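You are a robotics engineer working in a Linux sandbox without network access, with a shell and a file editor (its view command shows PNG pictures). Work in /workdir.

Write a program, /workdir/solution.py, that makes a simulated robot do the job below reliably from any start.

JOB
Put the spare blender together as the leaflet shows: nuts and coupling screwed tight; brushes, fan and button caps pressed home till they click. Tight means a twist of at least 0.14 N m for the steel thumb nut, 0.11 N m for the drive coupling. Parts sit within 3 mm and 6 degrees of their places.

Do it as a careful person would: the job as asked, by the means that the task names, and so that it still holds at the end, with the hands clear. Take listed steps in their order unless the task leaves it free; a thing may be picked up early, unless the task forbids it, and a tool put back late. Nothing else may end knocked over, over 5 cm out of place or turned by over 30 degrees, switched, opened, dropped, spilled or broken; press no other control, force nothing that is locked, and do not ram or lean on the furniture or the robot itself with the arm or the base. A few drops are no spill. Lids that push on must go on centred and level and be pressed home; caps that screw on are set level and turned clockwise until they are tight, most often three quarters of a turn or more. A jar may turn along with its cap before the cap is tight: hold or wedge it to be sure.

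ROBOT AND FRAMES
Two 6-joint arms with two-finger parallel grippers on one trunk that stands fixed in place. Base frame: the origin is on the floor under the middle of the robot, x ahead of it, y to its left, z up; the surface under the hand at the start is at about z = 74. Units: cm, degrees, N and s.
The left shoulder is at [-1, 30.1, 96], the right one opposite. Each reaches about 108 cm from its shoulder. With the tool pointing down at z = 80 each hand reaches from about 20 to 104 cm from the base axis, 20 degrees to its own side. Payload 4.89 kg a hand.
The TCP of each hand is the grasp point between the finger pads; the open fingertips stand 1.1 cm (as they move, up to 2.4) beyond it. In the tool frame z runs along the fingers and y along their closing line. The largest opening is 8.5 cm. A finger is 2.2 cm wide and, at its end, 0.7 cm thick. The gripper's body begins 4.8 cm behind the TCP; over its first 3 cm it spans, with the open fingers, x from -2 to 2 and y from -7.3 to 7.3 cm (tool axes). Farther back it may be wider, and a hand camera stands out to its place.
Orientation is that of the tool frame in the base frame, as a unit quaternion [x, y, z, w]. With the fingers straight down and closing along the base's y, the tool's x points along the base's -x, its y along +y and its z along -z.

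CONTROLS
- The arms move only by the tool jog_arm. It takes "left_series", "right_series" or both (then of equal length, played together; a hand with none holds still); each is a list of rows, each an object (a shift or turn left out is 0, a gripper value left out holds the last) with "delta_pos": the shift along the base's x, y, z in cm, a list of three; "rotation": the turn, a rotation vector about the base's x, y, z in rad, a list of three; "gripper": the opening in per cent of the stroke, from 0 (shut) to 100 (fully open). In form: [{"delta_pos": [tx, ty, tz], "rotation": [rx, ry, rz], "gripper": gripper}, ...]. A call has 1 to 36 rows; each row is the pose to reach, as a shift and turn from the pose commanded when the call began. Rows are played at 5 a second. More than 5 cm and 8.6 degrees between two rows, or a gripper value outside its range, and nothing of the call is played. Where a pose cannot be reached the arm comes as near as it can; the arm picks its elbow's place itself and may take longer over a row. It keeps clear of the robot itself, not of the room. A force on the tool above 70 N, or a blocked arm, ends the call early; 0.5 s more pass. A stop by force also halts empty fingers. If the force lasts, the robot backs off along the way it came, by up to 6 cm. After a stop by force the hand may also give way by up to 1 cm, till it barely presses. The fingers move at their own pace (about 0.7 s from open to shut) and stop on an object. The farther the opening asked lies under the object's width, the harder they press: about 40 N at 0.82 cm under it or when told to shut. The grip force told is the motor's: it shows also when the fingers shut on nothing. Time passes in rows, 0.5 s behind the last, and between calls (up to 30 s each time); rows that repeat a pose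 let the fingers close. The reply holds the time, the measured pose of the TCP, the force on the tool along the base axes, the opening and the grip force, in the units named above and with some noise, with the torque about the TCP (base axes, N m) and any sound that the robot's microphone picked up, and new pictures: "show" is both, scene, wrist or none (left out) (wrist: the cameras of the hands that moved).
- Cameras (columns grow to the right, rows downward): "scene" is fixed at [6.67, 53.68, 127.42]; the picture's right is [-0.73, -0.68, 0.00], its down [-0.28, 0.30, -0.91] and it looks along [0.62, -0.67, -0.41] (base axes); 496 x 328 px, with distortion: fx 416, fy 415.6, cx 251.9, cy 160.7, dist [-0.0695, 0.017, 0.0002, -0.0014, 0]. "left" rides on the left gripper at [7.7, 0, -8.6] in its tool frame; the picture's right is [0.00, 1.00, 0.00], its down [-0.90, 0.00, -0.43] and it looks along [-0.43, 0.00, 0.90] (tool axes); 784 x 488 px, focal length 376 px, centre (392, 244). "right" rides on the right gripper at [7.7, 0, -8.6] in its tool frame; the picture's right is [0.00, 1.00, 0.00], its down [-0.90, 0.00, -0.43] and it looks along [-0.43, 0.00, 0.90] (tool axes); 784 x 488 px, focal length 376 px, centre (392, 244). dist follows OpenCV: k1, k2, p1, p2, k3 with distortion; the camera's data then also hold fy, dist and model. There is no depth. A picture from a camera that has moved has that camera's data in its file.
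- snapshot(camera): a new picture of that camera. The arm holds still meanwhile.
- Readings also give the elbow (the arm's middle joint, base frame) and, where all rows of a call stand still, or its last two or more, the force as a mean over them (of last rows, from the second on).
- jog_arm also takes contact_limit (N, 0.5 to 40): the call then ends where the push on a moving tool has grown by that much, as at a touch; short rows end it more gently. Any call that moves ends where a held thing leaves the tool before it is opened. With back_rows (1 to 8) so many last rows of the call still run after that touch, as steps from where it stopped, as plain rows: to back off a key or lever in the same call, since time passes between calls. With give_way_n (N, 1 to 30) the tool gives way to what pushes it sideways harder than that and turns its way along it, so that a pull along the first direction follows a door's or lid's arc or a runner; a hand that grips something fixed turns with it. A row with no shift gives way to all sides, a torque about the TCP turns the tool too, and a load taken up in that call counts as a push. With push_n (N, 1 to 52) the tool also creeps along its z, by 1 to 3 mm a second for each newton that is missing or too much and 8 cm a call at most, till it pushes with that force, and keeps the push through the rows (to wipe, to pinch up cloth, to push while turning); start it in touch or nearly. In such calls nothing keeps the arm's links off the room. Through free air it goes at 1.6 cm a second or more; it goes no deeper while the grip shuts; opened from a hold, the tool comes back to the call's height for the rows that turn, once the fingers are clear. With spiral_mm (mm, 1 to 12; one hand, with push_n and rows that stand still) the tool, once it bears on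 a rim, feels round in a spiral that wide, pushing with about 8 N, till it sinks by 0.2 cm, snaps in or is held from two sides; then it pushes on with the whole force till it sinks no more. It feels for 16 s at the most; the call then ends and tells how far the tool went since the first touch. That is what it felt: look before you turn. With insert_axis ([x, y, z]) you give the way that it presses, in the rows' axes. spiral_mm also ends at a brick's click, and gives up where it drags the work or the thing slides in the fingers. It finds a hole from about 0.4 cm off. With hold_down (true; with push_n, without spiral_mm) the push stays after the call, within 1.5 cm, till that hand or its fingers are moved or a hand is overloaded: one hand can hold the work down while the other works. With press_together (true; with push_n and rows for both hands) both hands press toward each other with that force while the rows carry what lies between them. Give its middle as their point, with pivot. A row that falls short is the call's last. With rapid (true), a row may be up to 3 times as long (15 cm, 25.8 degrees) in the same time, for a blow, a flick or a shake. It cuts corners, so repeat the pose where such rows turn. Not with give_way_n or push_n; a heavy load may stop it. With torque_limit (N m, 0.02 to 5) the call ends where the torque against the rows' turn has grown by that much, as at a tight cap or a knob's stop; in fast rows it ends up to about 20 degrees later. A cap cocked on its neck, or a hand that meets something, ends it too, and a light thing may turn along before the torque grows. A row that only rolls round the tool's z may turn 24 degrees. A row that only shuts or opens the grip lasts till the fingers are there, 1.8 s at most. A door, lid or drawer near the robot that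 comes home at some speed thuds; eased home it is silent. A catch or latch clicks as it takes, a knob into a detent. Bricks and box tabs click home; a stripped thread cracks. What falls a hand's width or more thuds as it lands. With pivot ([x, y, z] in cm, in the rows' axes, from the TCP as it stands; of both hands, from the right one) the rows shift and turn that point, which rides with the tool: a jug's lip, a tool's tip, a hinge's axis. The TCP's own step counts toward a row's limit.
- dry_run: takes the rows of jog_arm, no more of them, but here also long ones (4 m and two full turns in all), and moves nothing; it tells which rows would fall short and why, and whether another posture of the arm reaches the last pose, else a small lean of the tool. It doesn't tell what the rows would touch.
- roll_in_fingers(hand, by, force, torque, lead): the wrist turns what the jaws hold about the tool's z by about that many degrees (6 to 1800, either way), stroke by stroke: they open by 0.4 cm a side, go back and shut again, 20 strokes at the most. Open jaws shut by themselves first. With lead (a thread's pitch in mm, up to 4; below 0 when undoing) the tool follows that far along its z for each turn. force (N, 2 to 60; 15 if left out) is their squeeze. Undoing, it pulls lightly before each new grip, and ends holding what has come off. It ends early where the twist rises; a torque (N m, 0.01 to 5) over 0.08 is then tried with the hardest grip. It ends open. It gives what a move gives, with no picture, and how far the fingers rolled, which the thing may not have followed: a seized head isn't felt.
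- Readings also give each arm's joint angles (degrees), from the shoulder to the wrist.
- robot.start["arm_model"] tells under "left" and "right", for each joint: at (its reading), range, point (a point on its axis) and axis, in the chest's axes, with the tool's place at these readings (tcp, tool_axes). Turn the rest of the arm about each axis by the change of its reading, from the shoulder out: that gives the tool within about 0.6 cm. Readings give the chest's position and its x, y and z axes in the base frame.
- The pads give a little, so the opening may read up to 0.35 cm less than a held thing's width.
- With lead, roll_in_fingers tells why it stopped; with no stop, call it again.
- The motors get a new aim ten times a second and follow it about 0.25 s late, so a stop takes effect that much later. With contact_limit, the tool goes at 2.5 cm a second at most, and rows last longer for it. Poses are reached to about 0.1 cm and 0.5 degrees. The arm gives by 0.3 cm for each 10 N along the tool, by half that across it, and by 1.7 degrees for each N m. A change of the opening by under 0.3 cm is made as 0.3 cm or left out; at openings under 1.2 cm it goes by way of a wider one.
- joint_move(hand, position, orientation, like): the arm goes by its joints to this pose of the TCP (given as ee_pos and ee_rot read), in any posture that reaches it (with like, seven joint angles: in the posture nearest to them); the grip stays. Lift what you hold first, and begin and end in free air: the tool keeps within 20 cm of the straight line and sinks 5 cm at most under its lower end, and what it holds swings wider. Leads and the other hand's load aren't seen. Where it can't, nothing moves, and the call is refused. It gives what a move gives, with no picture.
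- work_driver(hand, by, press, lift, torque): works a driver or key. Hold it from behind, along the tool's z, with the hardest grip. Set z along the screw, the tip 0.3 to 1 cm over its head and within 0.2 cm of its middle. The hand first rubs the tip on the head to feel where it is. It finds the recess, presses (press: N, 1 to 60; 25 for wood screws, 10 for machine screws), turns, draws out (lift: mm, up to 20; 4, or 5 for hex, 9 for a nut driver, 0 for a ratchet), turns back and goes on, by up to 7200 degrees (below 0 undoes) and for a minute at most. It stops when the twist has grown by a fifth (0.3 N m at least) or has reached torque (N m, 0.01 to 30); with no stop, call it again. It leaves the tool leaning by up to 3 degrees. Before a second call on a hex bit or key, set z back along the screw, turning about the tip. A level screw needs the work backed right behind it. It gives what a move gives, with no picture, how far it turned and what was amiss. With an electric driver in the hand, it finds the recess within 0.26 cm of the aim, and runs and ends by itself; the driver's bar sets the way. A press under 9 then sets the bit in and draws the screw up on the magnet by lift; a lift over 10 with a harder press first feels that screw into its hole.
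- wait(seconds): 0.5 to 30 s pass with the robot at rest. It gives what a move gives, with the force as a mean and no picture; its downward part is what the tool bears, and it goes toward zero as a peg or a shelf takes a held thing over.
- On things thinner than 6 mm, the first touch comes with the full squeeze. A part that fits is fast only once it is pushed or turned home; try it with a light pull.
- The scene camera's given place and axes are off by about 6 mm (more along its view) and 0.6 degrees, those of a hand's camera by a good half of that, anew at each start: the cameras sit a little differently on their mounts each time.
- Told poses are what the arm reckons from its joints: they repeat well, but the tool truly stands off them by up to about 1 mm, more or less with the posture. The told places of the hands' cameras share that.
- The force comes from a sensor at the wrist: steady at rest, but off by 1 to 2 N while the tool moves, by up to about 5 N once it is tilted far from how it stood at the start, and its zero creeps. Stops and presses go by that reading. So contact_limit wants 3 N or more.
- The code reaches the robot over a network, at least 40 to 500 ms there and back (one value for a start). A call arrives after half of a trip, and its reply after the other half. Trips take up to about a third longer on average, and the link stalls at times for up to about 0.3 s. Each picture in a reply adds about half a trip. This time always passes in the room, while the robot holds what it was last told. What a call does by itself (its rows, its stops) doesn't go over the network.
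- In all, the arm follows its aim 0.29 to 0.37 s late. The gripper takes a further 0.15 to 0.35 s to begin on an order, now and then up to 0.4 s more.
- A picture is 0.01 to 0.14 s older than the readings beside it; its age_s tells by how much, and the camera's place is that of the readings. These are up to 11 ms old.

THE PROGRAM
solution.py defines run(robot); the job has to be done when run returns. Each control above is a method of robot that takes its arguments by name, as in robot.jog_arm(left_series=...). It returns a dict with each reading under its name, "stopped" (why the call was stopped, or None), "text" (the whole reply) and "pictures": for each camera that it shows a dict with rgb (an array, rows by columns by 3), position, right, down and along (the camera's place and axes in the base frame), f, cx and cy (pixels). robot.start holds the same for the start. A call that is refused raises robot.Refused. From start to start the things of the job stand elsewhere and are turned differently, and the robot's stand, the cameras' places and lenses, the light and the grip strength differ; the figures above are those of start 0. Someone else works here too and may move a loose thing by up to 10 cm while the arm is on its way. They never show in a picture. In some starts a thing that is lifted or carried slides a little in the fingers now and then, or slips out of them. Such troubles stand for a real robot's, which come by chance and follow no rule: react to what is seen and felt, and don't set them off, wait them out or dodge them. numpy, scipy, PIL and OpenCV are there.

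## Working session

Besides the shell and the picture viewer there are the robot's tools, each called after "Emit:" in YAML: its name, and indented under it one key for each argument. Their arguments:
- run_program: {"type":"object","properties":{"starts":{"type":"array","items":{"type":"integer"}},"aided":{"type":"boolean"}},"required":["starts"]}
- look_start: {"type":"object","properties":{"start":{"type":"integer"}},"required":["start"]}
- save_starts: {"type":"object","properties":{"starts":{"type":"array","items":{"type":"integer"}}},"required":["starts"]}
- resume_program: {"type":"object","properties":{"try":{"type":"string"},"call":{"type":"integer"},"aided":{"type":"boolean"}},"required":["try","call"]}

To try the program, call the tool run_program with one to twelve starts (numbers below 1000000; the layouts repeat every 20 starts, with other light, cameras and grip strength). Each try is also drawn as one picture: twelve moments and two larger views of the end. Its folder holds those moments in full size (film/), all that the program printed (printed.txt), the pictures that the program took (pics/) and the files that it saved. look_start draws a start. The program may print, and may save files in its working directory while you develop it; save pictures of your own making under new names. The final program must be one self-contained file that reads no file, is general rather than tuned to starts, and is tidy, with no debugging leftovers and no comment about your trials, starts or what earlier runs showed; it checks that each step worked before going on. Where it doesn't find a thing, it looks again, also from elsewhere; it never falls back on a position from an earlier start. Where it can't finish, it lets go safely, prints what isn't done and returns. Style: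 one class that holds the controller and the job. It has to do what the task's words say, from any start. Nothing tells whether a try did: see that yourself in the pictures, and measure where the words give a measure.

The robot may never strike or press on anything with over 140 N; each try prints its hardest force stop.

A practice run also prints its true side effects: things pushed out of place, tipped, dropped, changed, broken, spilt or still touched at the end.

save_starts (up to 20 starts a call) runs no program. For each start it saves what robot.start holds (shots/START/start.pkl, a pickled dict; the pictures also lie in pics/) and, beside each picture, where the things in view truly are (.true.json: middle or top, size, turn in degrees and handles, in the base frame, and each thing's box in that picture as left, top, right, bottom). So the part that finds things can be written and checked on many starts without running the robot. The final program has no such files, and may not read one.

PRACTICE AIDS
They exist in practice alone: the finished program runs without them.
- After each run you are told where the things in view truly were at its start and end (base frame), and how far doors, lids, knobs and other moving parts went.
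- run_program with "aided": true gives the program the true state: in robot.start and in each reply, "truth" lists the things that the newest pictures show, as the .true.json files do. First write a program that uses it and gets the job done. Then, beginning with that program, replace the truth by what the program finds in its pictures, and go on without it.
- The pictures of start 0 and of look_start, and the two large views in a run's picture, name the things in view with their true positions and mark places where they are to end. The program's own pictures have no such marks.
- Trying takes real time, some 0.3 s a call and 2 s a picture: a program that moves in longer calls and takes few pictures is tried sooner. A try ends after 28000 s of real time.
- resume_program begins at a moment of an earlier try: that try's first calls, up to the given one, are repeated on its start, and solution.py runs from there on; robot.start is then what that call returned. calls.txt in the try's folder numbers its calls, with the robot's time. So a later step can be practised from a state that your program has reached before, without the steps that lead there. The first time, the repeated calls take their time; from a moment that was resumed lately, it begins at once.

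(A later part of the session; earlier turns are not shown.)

View /workdir/view/scenes.png

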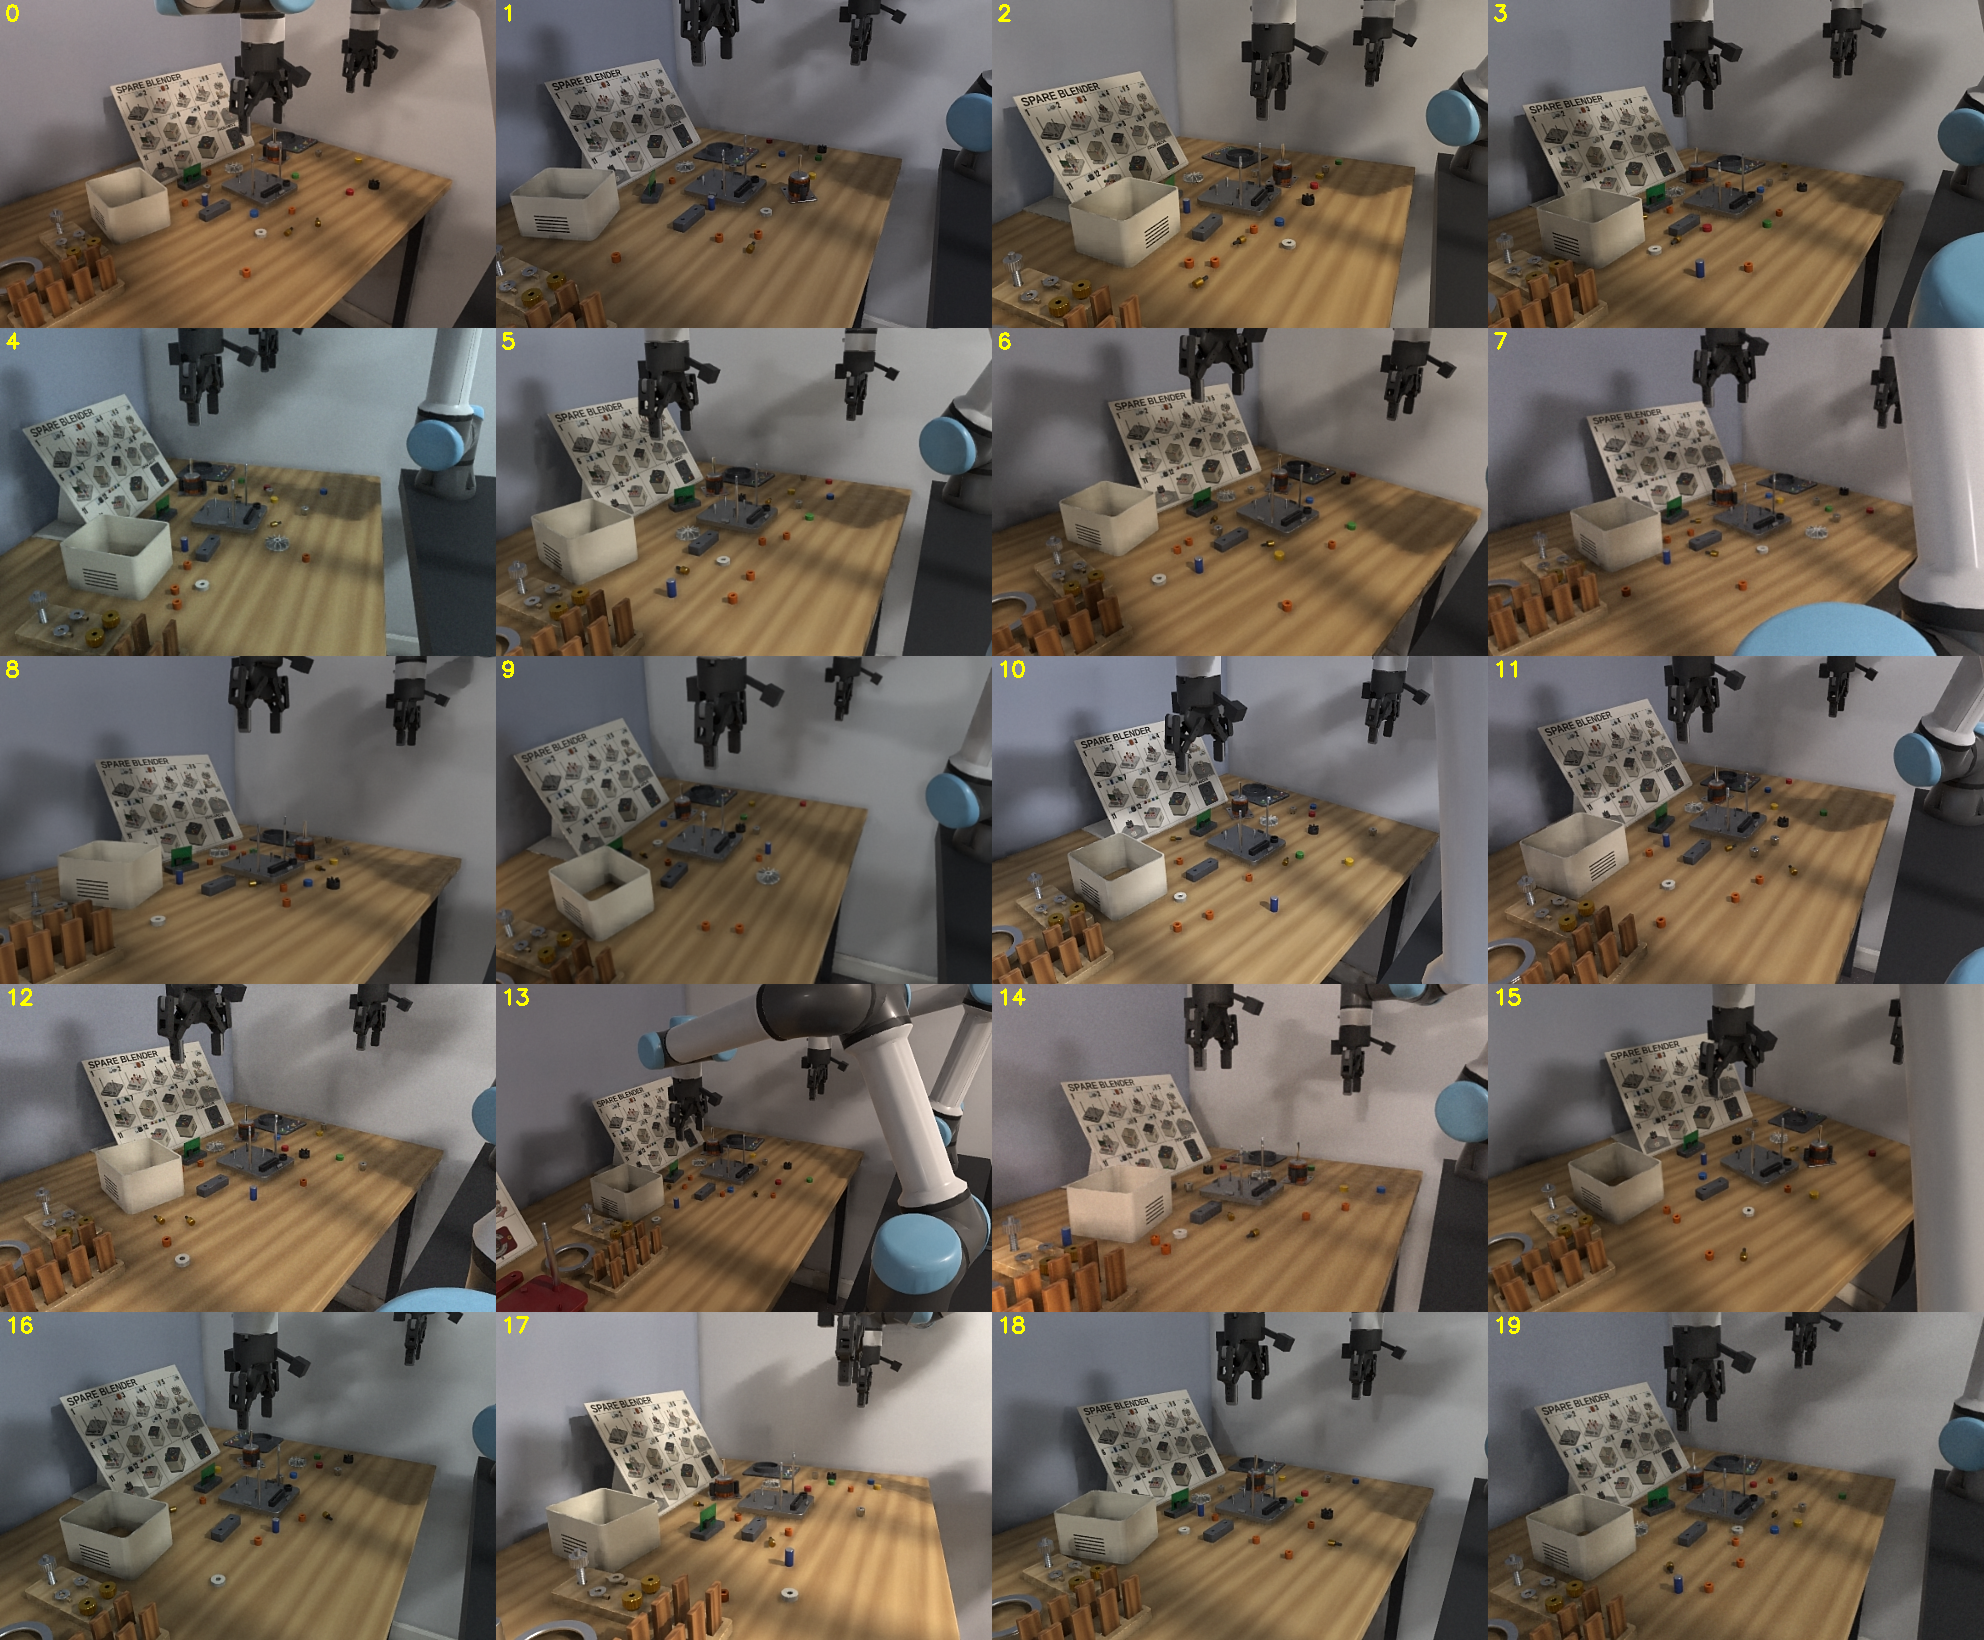

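```bash
cd /workdir; cat > dev/lib0.py <<'E'
import numpy as np, cv2, pickle, json
from scipy.spatial.transform import Rotation as Rot
DOWN = Rot.from_quat([0,1,0,0])
def rz(a): return Rot.from_euler('z',a,degrees=True)
def ry(a): return Rot.from_euler('y',a,degrees=True)
def rx(a): return Rot.from_euler('x',a,degrees=True)
class X:
    def __init__(s,robot):
        s.r=robot; s.last=robot.start; s.n=0; s.st=dict(robot.start)
    def upd(s,rep):
        s.last=rep; s.st.update(rep); return rep
    def pose(s,h):
        return np.array(s.st[h+'_ee_pos'],float), Rot.from_quat(s.st[h+'_ee_rot'])
    def go(s,h,p,R=None,grip=None,step=4.5,hold=0,**kw):
        p0,R0=s.pose(h)
        if R is None: R=R0
        d=np.array(p,float)-p0; rv=(R*R0.inv()).as_rotvec()
        n=max(1,int(np.ceil(max(np.linalg.norm(d)/step,np.degrees(np.linalg.norm(rv))/8))))
        rows=[dict(delta_pos=list(map(float,d*k/n)),rotation=list(map(float,rv*k/n))) for k in range(1,n+1)]
        rows+= [dict(rows[-1]) for _ in range(hold)]
        if grip is not None:
            for r in rows: r['gripper']=float(np.clip(grip/8.5*100,0,100))
        rep=s.upd(s.r.jog_arm(**{h+'_series':rows},**kw))
        if rep['stopped']: print('stopped',rep['stopped'])
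        return rep
    def snap(s,h,name):
        rep=s.r.snapshot(camera=h)
        pic=rep['pictures'][h]
        pickle.dump(dict(pic=pic,truth=rep.get('truth'),pos=s.st.get(h+'_ee_pos'),rot=s.st.get(h+'_ee_rot')),open(f'{name}.pkl','wb'))
        cv2.imwrite(f'{name}.png',pic['rgb'][:,:,::-1])
        return rep
    def cam_to(s,h,campos,look,yaw=0):
        # put camera at campos, looking pitch 'look' deg from straight down toward +x (rotated by yaw)
        R=rz(yaw)*ry(-(look-25.46))*DOWN
        p=np.array(campos)-R.apply([7.7,0,-8.6])
        return s.go(h,p,R,hold=2)
E
cat dev/lib0.py > solution.py; cat >> solution.py <<'E'
def run(robot):
    x=X(robot)
    print(robot.start.keys()); print(robot.start.get('truth'))
    x.go('left',[55,25,110],DOWN)
    x.go('right',[55,-30,110],DOWN)
    x.cam_to('right',[62,-25,108],70)
    print(x.last['text'])
    r=x.snap('right','leaf0'); print(r['text']); print(r.keys())
    k=0
    for y in (-15,-25,-35):
      for z in (104,96):
        x.cam_to('right',[80,y,z+3],75)
        x.snap('right',f'leaf_{k}'); k+=1
    x.snap('scene','scene')
E
```

```text
(no output)
```

Emit:
run_program:
  starts: [1]
  aided: true

```text
start 1: the program ran to its end; ended at 22 s after 17 calls; force stops 0; side effects: none; picture: runs/003_start1/film.png
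truly, at the start (base frame, cm): rubber mount middle [48.2, -1.4, 74.7], turned 164.0 degrees; rubber mount middle [78.5, -14.4, 74.7], turned 56.0 degrees; rubber mount middle [54.5, 2.9, 74.7], turned -176.0 degrees; rubber mount middle [68.1, 16.7, 74.7], turned 54.0 degrees; blender motor middle [47.1, -22.5, 79.2], turned -53.0 degrees; circuit board middle [77.9, -6.9, 77.0], turned -63.0 degrees; capacitor middle [62.3, -7.2, 75.6], turned -107.0 degrees; blender housing middle [86.8, 10.3, 78.6], turned -70.0 degrees; blender deck middle [75.6, -38.1, 75.1], turned -89.0 degrees; shaft seal middle [50.4, -10.5, 74.4], turned 63.0 degrees; carbon brush middle [47.6, 2.8, 74.7], turned -83.0 degrees; carbon brush middle [61.9, -33.1, 74.7], turned 34.0 degrees; cooling fan middle [81.0, -23.8, 74.7], turned -110.0 degrees; steel thumb nut middle [55.0, -51.9, 75.0], turned 111.0 degrees; steel thumb nut middle [67.8, -27.5, 75.0], turned 176.0 degrees; drive coupling middle [50.0, -52.8, 75.0], turned 159.0 degrees
truly, at the end (base frame, cm): rubber mount middle [48.2, -1.4, 74.7], turned 164.0 degrees; rubber mount middle [78.5, -14.4, 74.7], turned 56.0 degrees; rubber mount middle [54.5, 2.9, 74.7], turned -176.0 degrees; rubber mount middle [68.1, 16.7, 74.7], turned 54.0 degrees; blender motor middle [47.1, -22.5, 79.2], turned -53.0 degrees; circuit board middle [77.9, -6.9, 77.0], turned -63.0 degrees; capacitor middle [62.3, -7.2, 75.6], turned -107.0 degrees; blender housing middle [86.8, 10.3, 78.6], turned -70.0 degrees; blender deck middle [75.6, -38.1, 75.1], turned -89.0 degrees; shaft seal middle [50.4, -10.5, 74.4], turned 63.0 degrees; carbon brush middle [47.6, 2.8, 74.7], turned -83.0 degrees; carbon brush middle [61.9, -33.1, 74.7],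 turned 34.0 degrees; cooling fan middle [81.0, -23.8, 74.7], turned -110.0 degrees; steel thumb nut middle [55.0, -51.9, 75.0], turned 111.0 degrees; steel thumb nut middle [67.8, -27.5, 75.0], turned 176.0 degrees; drive coupling middle [50.0, -52.8, 75.0], turned 159.0 degrees
 {'name': 'blender motor', 'centre': [47.1, -22.5, 79.2], 'size': [8.4, 7.0, 10.3], 'yaw': -53.0, 'tilt': 0, 'foot_top_z': [74.0, 84.3]}, {'name': 'circuit board', 'centre': [77.9, -6.9, 77.0], 'size': [6.0, 1.2, 5.5], 'yaw': -63.0, 'tilt': 4, 'foot_top_z': [74.2, 79.8]}, {'name': 'capacitor', 'centre': [62.3, -7.2, 75.6], 'size': [1.6, 1.6, 3.2], 'yaw': -107.0, 'tilt': 0, 'foot_top_z': [74.0, 77.2]}, {'name': 'blender housing', 'centre': [86.8, 10.3, 78.6], 'size': [14.0, 16.6, 9.2], 'yaw': -70.0, 'tilt': 0, 'foot_top_z': [74.0, 83.2]}, {'name': 'blender deck', 'centre': [75.6, -38.1, 75.1], 'size': [14.0, 16.6, 2.2], 'yaw': -89.0, 'tilt': 0, 'foot_top_z': [74.0, 76.2]}, {'name': 'shaft seal', 'centre': [50.4, -10.5, 74.4], 'size': [2.6, 2.6, 0.9], 'yaw': 63.0, 'tilt': 0, 'foot_top_z': [74.0, 74.9]}, {'name': 'carbon brush', 'centre': [47.6, 2.8, 74.7], 'size': [1.4, 1.4, 2.9], 'yaw': -83.0, 'tilt': 90, 'foot_top_z': [74.0, 75.4]}, {'name': 'carbon brush', 'centre': [61.9, -33.1, 74.7], 'size': [1.4, 1.4, 2.9], 'yaw': 34.0, 'tilt': 90, 'foot_top_z': [74.0, 75.4]}, {'name': 'cooling fan', 'centre': [81.0, -23.8, 74.7], 'size': [5.4, 5.4, 1.4], 'yaw': -110.0, 'tilt': 0, 'foot_top_z': [74.0, 75.4]}, {'name': 'steel thumb nut', 'centre': [55.0, -51.9, 75.0], 'size': [2.1, 2.1, 2.0], 'yaw': 111.0, 'tilt': 0, 'foot_top_z': [74.0, 76.0]}, {'name': 'steel thumb nut', 'centre': [67.8, -27.5, 75.0], 'size': [2.1, 2.1, 2.0], 'yaw': 176.0, 'tilt': 0, 'foot_top_z': [74.0, 76.0]}, {'name': 'drive coupling',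 'centre': [50.0, -52.8, 75.0], 'size': [3.0, 3.0, 2.0], 'yaw': 159.0, 'tilt': 0, 'foot_top_z': [74.0, 76.0]}]
time: 8.0
left_ee_pos: [55.0, 24.99, 110.05]
left_ee_rot: [0.0, 1.0, 0.0, 0.0]
left_wrist_force: [-0.2, -0.7, -0.1]
left_mean force: [-0.22, -0.61, -0.19]
left_torque: [0.1, -0.04, -0.01]
left_width: 8.5
left_grip_force: 0.1
left_joint angles: [4.2, 1.5, 0.0, 94.7, 96.2, 90.0, 4.2]
left_elbow: [7.08, 41.21, 138.51]
right_ee_pos: [73.55, -24.93, 107.28]
right_ee_rot: [0.001, 0.925, 0.0, 0.38]
right_wrist_force: [1.3, -1.3, 0.2]
right_mean force: [1.62, -1.36, 0.29]
right_torque: [0.04, 0.09, 0.12]
right_width: 8.5
right_grip_force: 0.1
right_joint angles: [4.1, 14.4, 0.0, 105.7, 164.7, 92.7, 2.9]
right_elbow: [16.5, -40.58, 137.21]
right joints allow a turn about the tool's z of: [170.0, -170.0]
chest position: [-0.0, 0.0, 95.99]
chest axes: [[1.0, 0.0, 0.0], [0.0, 1.0, 0.0], [0.0, 0.0, 1.0]]
taken
dict_keys(['stopped', 'text', 'taken', 'truth', 'pictures'])
```

```bash
cd /workdir; ls runs/003_start1 runs/003_start1/*/; cat runs/003_start1/calls.txt; python3 -c "
import cv2,numpy as np
ims=[cv2.imread(f'runs/003_start1/leaf_{k}.png')[::-1,::-1] for k in range(6)]
cv2.imwrite('view/a.png',np.vstack([np.hstack(ims[0::2]),np.hstack(ims[1::2])]))
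cv2.imwrite('view/b.png',cv2.resize(cv2.imread('runs/003_start1/leaf0.png')[::-1,::-1],None,fx=2,fy=2,interpolation=cv2.INTER_CUBIC))
"
```

```text
runs/003_start1:
calls.txt
film
film.png
leaf0.pkl
leaf0.png
leaf_0.pkl
leaf_0.png
leaf_1.pkl
leaf_1.png
leaf_2.pkl
leaf_2.png
leaf_3.pkl
leaf_3.png
leaf_4.pkl
leaf_4.png
leaf_5.pkl
leaf_5.png
pics
printed.txt
scene.pkl
scene.png
solution.py

runs/003_start1/film/:
00_0s.png
01_0s.png
02_8s.png
03_8s.png
04_15s.png
05_15s.png
06_21s.png
07_21s.png
08_22s.png
09_22s.png
10_22s.png
11_22s.png

runs/003_start1/pics/:
000_left.json
000_left.png
000_right.json
000_right.png
000_scene.json
000_scene.png
005_right.json
005_right.png
007_right.json
007_right.png
009_right.json
009_right.png
012_right.json
012_right.png
014_right.json
014_right.png
016_right.json
016_right.png
019_right.json
019_right.png
020_scene.json
020_scene.png
1 2.0 s jog_arm
2 4.7 s jog_arm
3 8.0 s jog_arm
4 8.2 s snapshot
5 10.6 s jog_arm
6 10.8 s snapshot
7 12.6 s jog_arm
8 12.8 s snapshot
9 14.8 s jog_arm
10 15.0 s snapshot
11 16.8 s jog_arm
12 17.0 s snapshot
13 18.9 s jog_arm
14 19.2 s snapshot
15 20.9 s jog_arm
16 21.1 s snapshot
17 21.5 s snapshot
```

View /workdir/view/a.png

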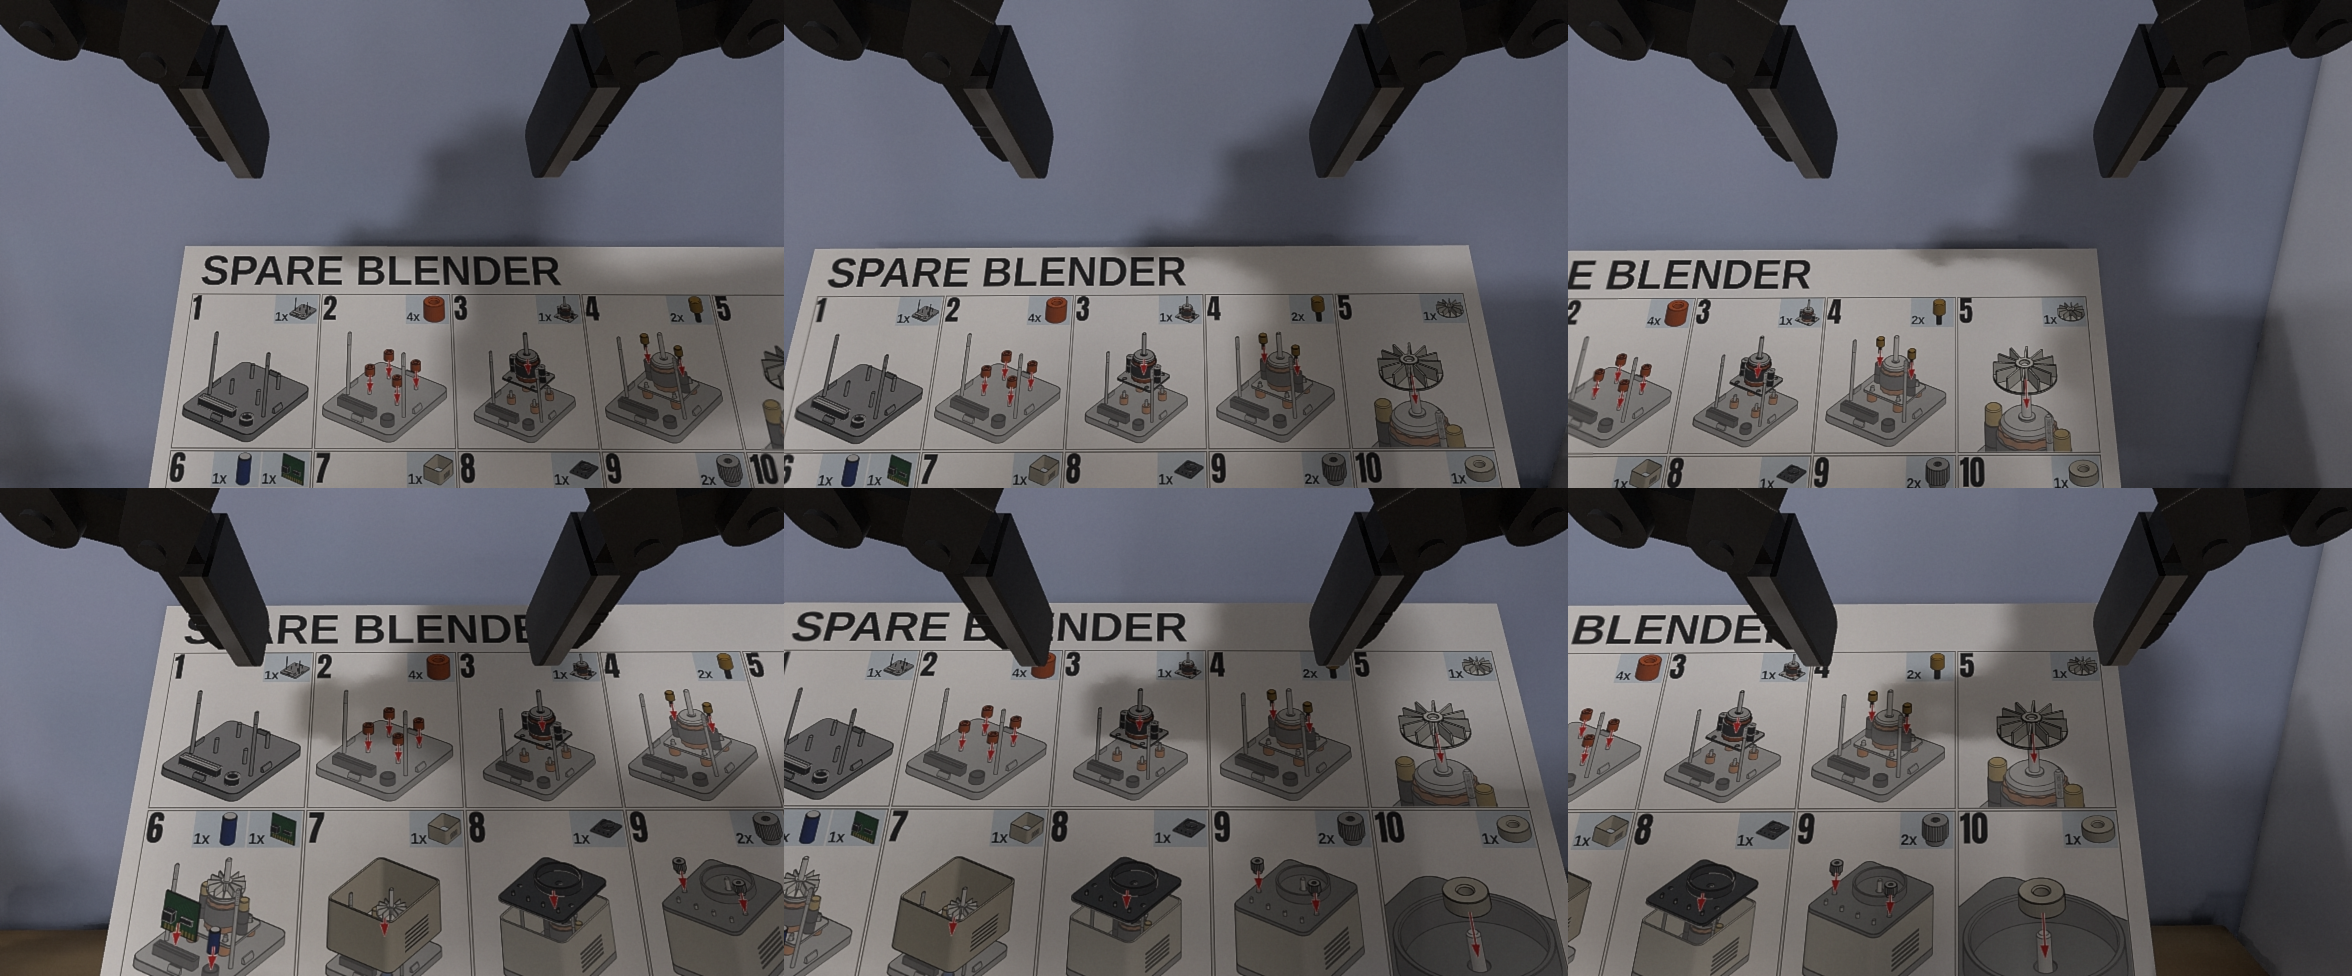

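View /workdir/runs/003_start1/film.png

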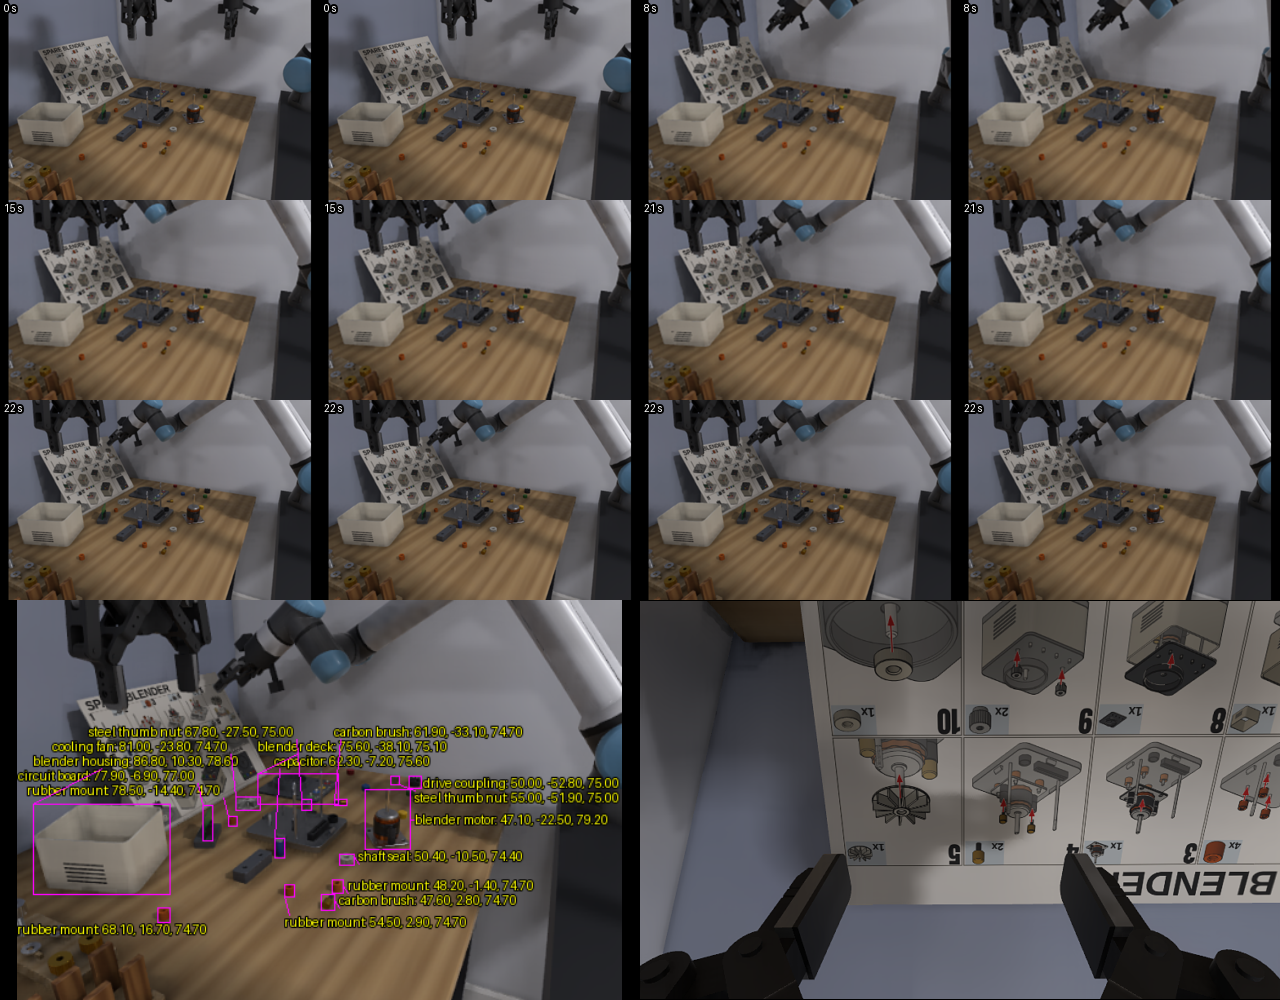

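```bash
cd /workdir; cat dev/lib0.py > solution.py; cat >> solution.py <<'E'
def run(robot):
    x=X(robot)
    x.go('left',[55,30,110],DOWN)
    x.go('right',[55,-30,110],DOWN)
    x.cam_to('right',[70,-25,108],60)
    k=0
    for (cx,cz) in ((85,102),(81.5,94),(78,88)):
      for y in (-15,-33):
        x.cam_to('right',[cx,y,cz],62)
        x.snap('right',f'leaf_{k}'); k+=1
    x.go('right',[75,-30,105],None)
    T={t['name']+str(i):t for i,t in enumerate(robot.start['truth'])}
    tg=[('base',[66,-19,78])]+[(k.replace(' ','_'),t['centre']) for k,t in T.items() if t['name'] in ('blender motor','blender deck','cooling fan','drive coupling','circuit board')]
    for n,c in tg:
        x.cam_to('right',[c[0]-0,c[1],105],0)
        x.cam_to('right',[c[0]-0,c[1],99 if n in('base','blender_motor4') else 93],0)
        x.snap('right','top_'+n)
        x.cam_to('right',[c[0]-0,c[1],105],0)
E
```

```text
(no output)
```

Emit:
run_program:
  starts: [1]
  aided: true

```text
start 1: the program ran to its end; ended at 60 s after 40 calls; force stops 0; side effects: none; picture: runs/004_start1/film.png
truly, at the start (base frame, cm): rubber mount middle [48.2, -1.4, 74.7], turned 164.0 degrees; rubber mount middle [78.5, -14.4, 74.7], turned 56.0 degrees; rubber mount middle [54.5, 2.9, 74.7], turned -176.0 degrees; rubber mount middle [68.1, 16.7, 74.7], turned 54.0 degrees; blender motor middle [47.1, -22.5, 79.2], turned -53.0 degrees; circuit board middle [77.9, -6.9, 77.0], turned -63.0 degrees; capacitor middle [62.3, -7.2, 75.6], turned -107.0 degrees; blender housing middle [86.8, 10.3, 78.6], turned -70.0 degrees; blender deck middle [75.6, -38.1, 75.1], turned -89.0 degrees; shaft seal middle [50.4, -10.5, 74.4], turned 63.0 degrees; carbon brush middle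 [47.6, 2.8, 74.7], turned -83.0 degrees; carbon brush middle [61.9, -33.1, 74.7], turned 34.0 degrees; cooling fan middle [81.0, -23.8, 74.7], turned -110.0 degrees; steel thumb nut middle [55.0, -51.9, 75.0], turned 111.0 degrees; steel thumb nut middle [67.8, -27.5, 75.0], turned 176.0 degrees; drive coupling middle [50.0, -52.8, 75.0], turned 159.0 degrees
truly, at the end (base frame, cm): rubber mount middle [48.2, -1.4, 74.7], turned 164.0 degrees; rubber mount middle [78.5, -14.4, 74.7], turned 56.0 degrees; rubber mount middle [54.5, 2.9, 74.7], turned -176.0 degrees; rubber mount middle [68.1, 16.7, 74.7], turned 54.0 degrees; blender motor middle [47.1, -22.5, 79.2], turned -53.0 degrees; circuit board middle [77.9, -6.9, 77.0], turned -63.0 degrees; capacitor middle [62.3, -7.2, 75.6], turned -107.0 degrees; blender housing middle [86.8, 10.3, 78.6], turned -70.0 degrees; blender deck middle [75.6, -38.1, 75.1], turned -89.0 degrees; shaft seal middle [50.4, -10.5, 74.4], turned 63.0 degrees; carbon brush middle [47.6, 2.8, 74.7], turned -83.0 degrees; carbon brush middle [61.9, -33.1, 74.7], turned 34.0 degrees; cooling fan middle [81.0, -23.8, 74.7], turned -110.0 degrees; steel thumb nut middle [55.0, -51.9, 75.0], turned 111.0 degrees; steel thumb nut middle [67.8, -27.5, 75.0], turned 176.0 degrees; drive coupling middle [50.0, -52.8, 75.0], turned 159.0 degrees
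stopped stopped in row 9 (right hand): the arm was blocked; the commanded pose is now the measured one
stopped stopped in row 2 (right hand): the arm was blocked (forearm on something outside); the commanded pose is now the measured one
stopped stopped in row 3 (right hand): the arm was blocked; the commanded pose is now the measured one
```

```bash
cd /workdir; ls runs/004_start1/*.png; cat runs/004_start1/calls.txt | tr '\n' ';'; python3 -c "
import cv2,numpy as np,pickle,glob
ims=[cv2.imread(f'runs/004_start1/leaf_{k}.png')[::-1,::-1] for k in range(6)]
for f in sorted(glob.glob('runs/004_start1/*.pkl')):
    d=pickle.load(open(f,'rb')); print(f,d['pos'],d['rot'])
cv2.imwrite('view/a.png',np.vstack([np.hstack(ims[0:2]),np.hstack(ims[2:4]),np.hstack(ims[4:6])]))
ims=[cv2.imread(f) for f in sorted(glob.glob('runs/004_start1/top_*.png'))]
cv2.imwrite('view/b.png',np.vstack([np.hstack(ims[0:2]),np.hstack(ims[2:4]),np.hstack(ims[4:6])]))
"
```

```text
runs/004_start1/film.png
runs/004_start1/leaf_0.png
runs/004_start1/leaf_1.png
runs/004_start1/leaf_2.png
runs/004_start1/leaf_3.png
runs/004_start1/leaf_4.png
runs/004_start1/leaf_5.png
runs/004_start1/top_base.png
runs/004_start1/top_blender_deck8.png
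runs/004_start1/top_blender_motor4.png
runs/004_start1/top_circuit_board5.png
runs/004_start1/top_cooling_fan12.png
runs/004_start1/top_drive_coupling15.png
1 2.2 s jog_arm;2 4.2 s jog_arm;3 6.8 s jog_arm;4 9.0 s jog_arm;5 9.3 s snapshot;6 11.6 s jog_arm;7 11.8 s snapshot;8 14.2 s jog_arm;9 14.4 s snapshot;10 16.8 s jog_arm;11 17.1 s snapshot;12 19.4 s jog_arm;13 19.7 s snapshot;14 22.0 s jog_arm;15 22.2 s snapshot;16 24.6 s jog_arm;17 27.4 s jog_arm;18 29.1 s jog_arm;19 29.3 s snapshot;20 31.1 s jog_arm;21 33.3 s jog_arm;22 35.0 s jog_arm;23 35.2 s snapshot;24 36.9 s jog_arm;25 39.9 s jog_arm;26 41.1 s jog_arm;27 41.4 s snapshot;28 42.5 s jog_arm;29 45.2 s jog_arm;30 47.0 s jog_arm;31 47.3 s snapshot;32 49.2 s jog_arm;33 50.9 s jog_arm;34 52.7 s jog_arm;35 52.9 s snapshot;36 54.3 s jog_arm;37 57.0 s jog_arm;38 58.9 s jog_arm;39 59.1 s snapshot;40 60.4 s jog_arm;runs/004_start1/leaf_0.pkl [96.26, -14.99, 99.7] [0.001, 0.949, -0.001, 0.314]
runs/004_start1/leaf_1.pkl [96.34, -33.07, 99.73] [0.0, 0.949, 0.0, 0.315]
runs/004_start1/leaf_2.pkl [92.81, -14.96, 91.62] [0.0, 0.949, 0.0, 0.314]
runs/004_start1/leaf_3.pkl [92.85, -32.98, 91.66] [-0.002, 0.95, 0.001, 0.312]
runs/004_start1/leaf_4.pkl [89.31, -14.94, 85.71] [-0.001, 0.95, 0.0, 0.311]
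runs/004_start1/leaf_5.pkl [89.27, -33.09, 85.65] [0.001, 0.949, -0.002, 0.314]
runs/004_start1/top_base.pkl [69.21, -19.0, 87.89] [-0.002, 0.976, 0.0, -0.218]
runs/004_start1/top_blender_deck8.pkl [78.85, -38.09, 81.95] [-0.002, 0.975, 0.0, -0.221]
runs/004_start1/top_blender_motor4.pkl [50.35, -22.42, 87.91] [-0.002, 0.976, 0.001, -0.22]
runs/004_start1/top_circuit_board5.pkl [78.44, -8.29, 89.82] [-0.002, 0.976, 0.001, -0.218]
runs/004_start1/top_cooling_fan12.pkl [84.22, -23.84, 81.96] [-0.001, 0.976, 0.001, -0.22]
runs/004_start1/top_drive_coupling15.pkl [62.01, -42.78, 91.09] [-0.003, 0.976, -0.001, -0.216]
```

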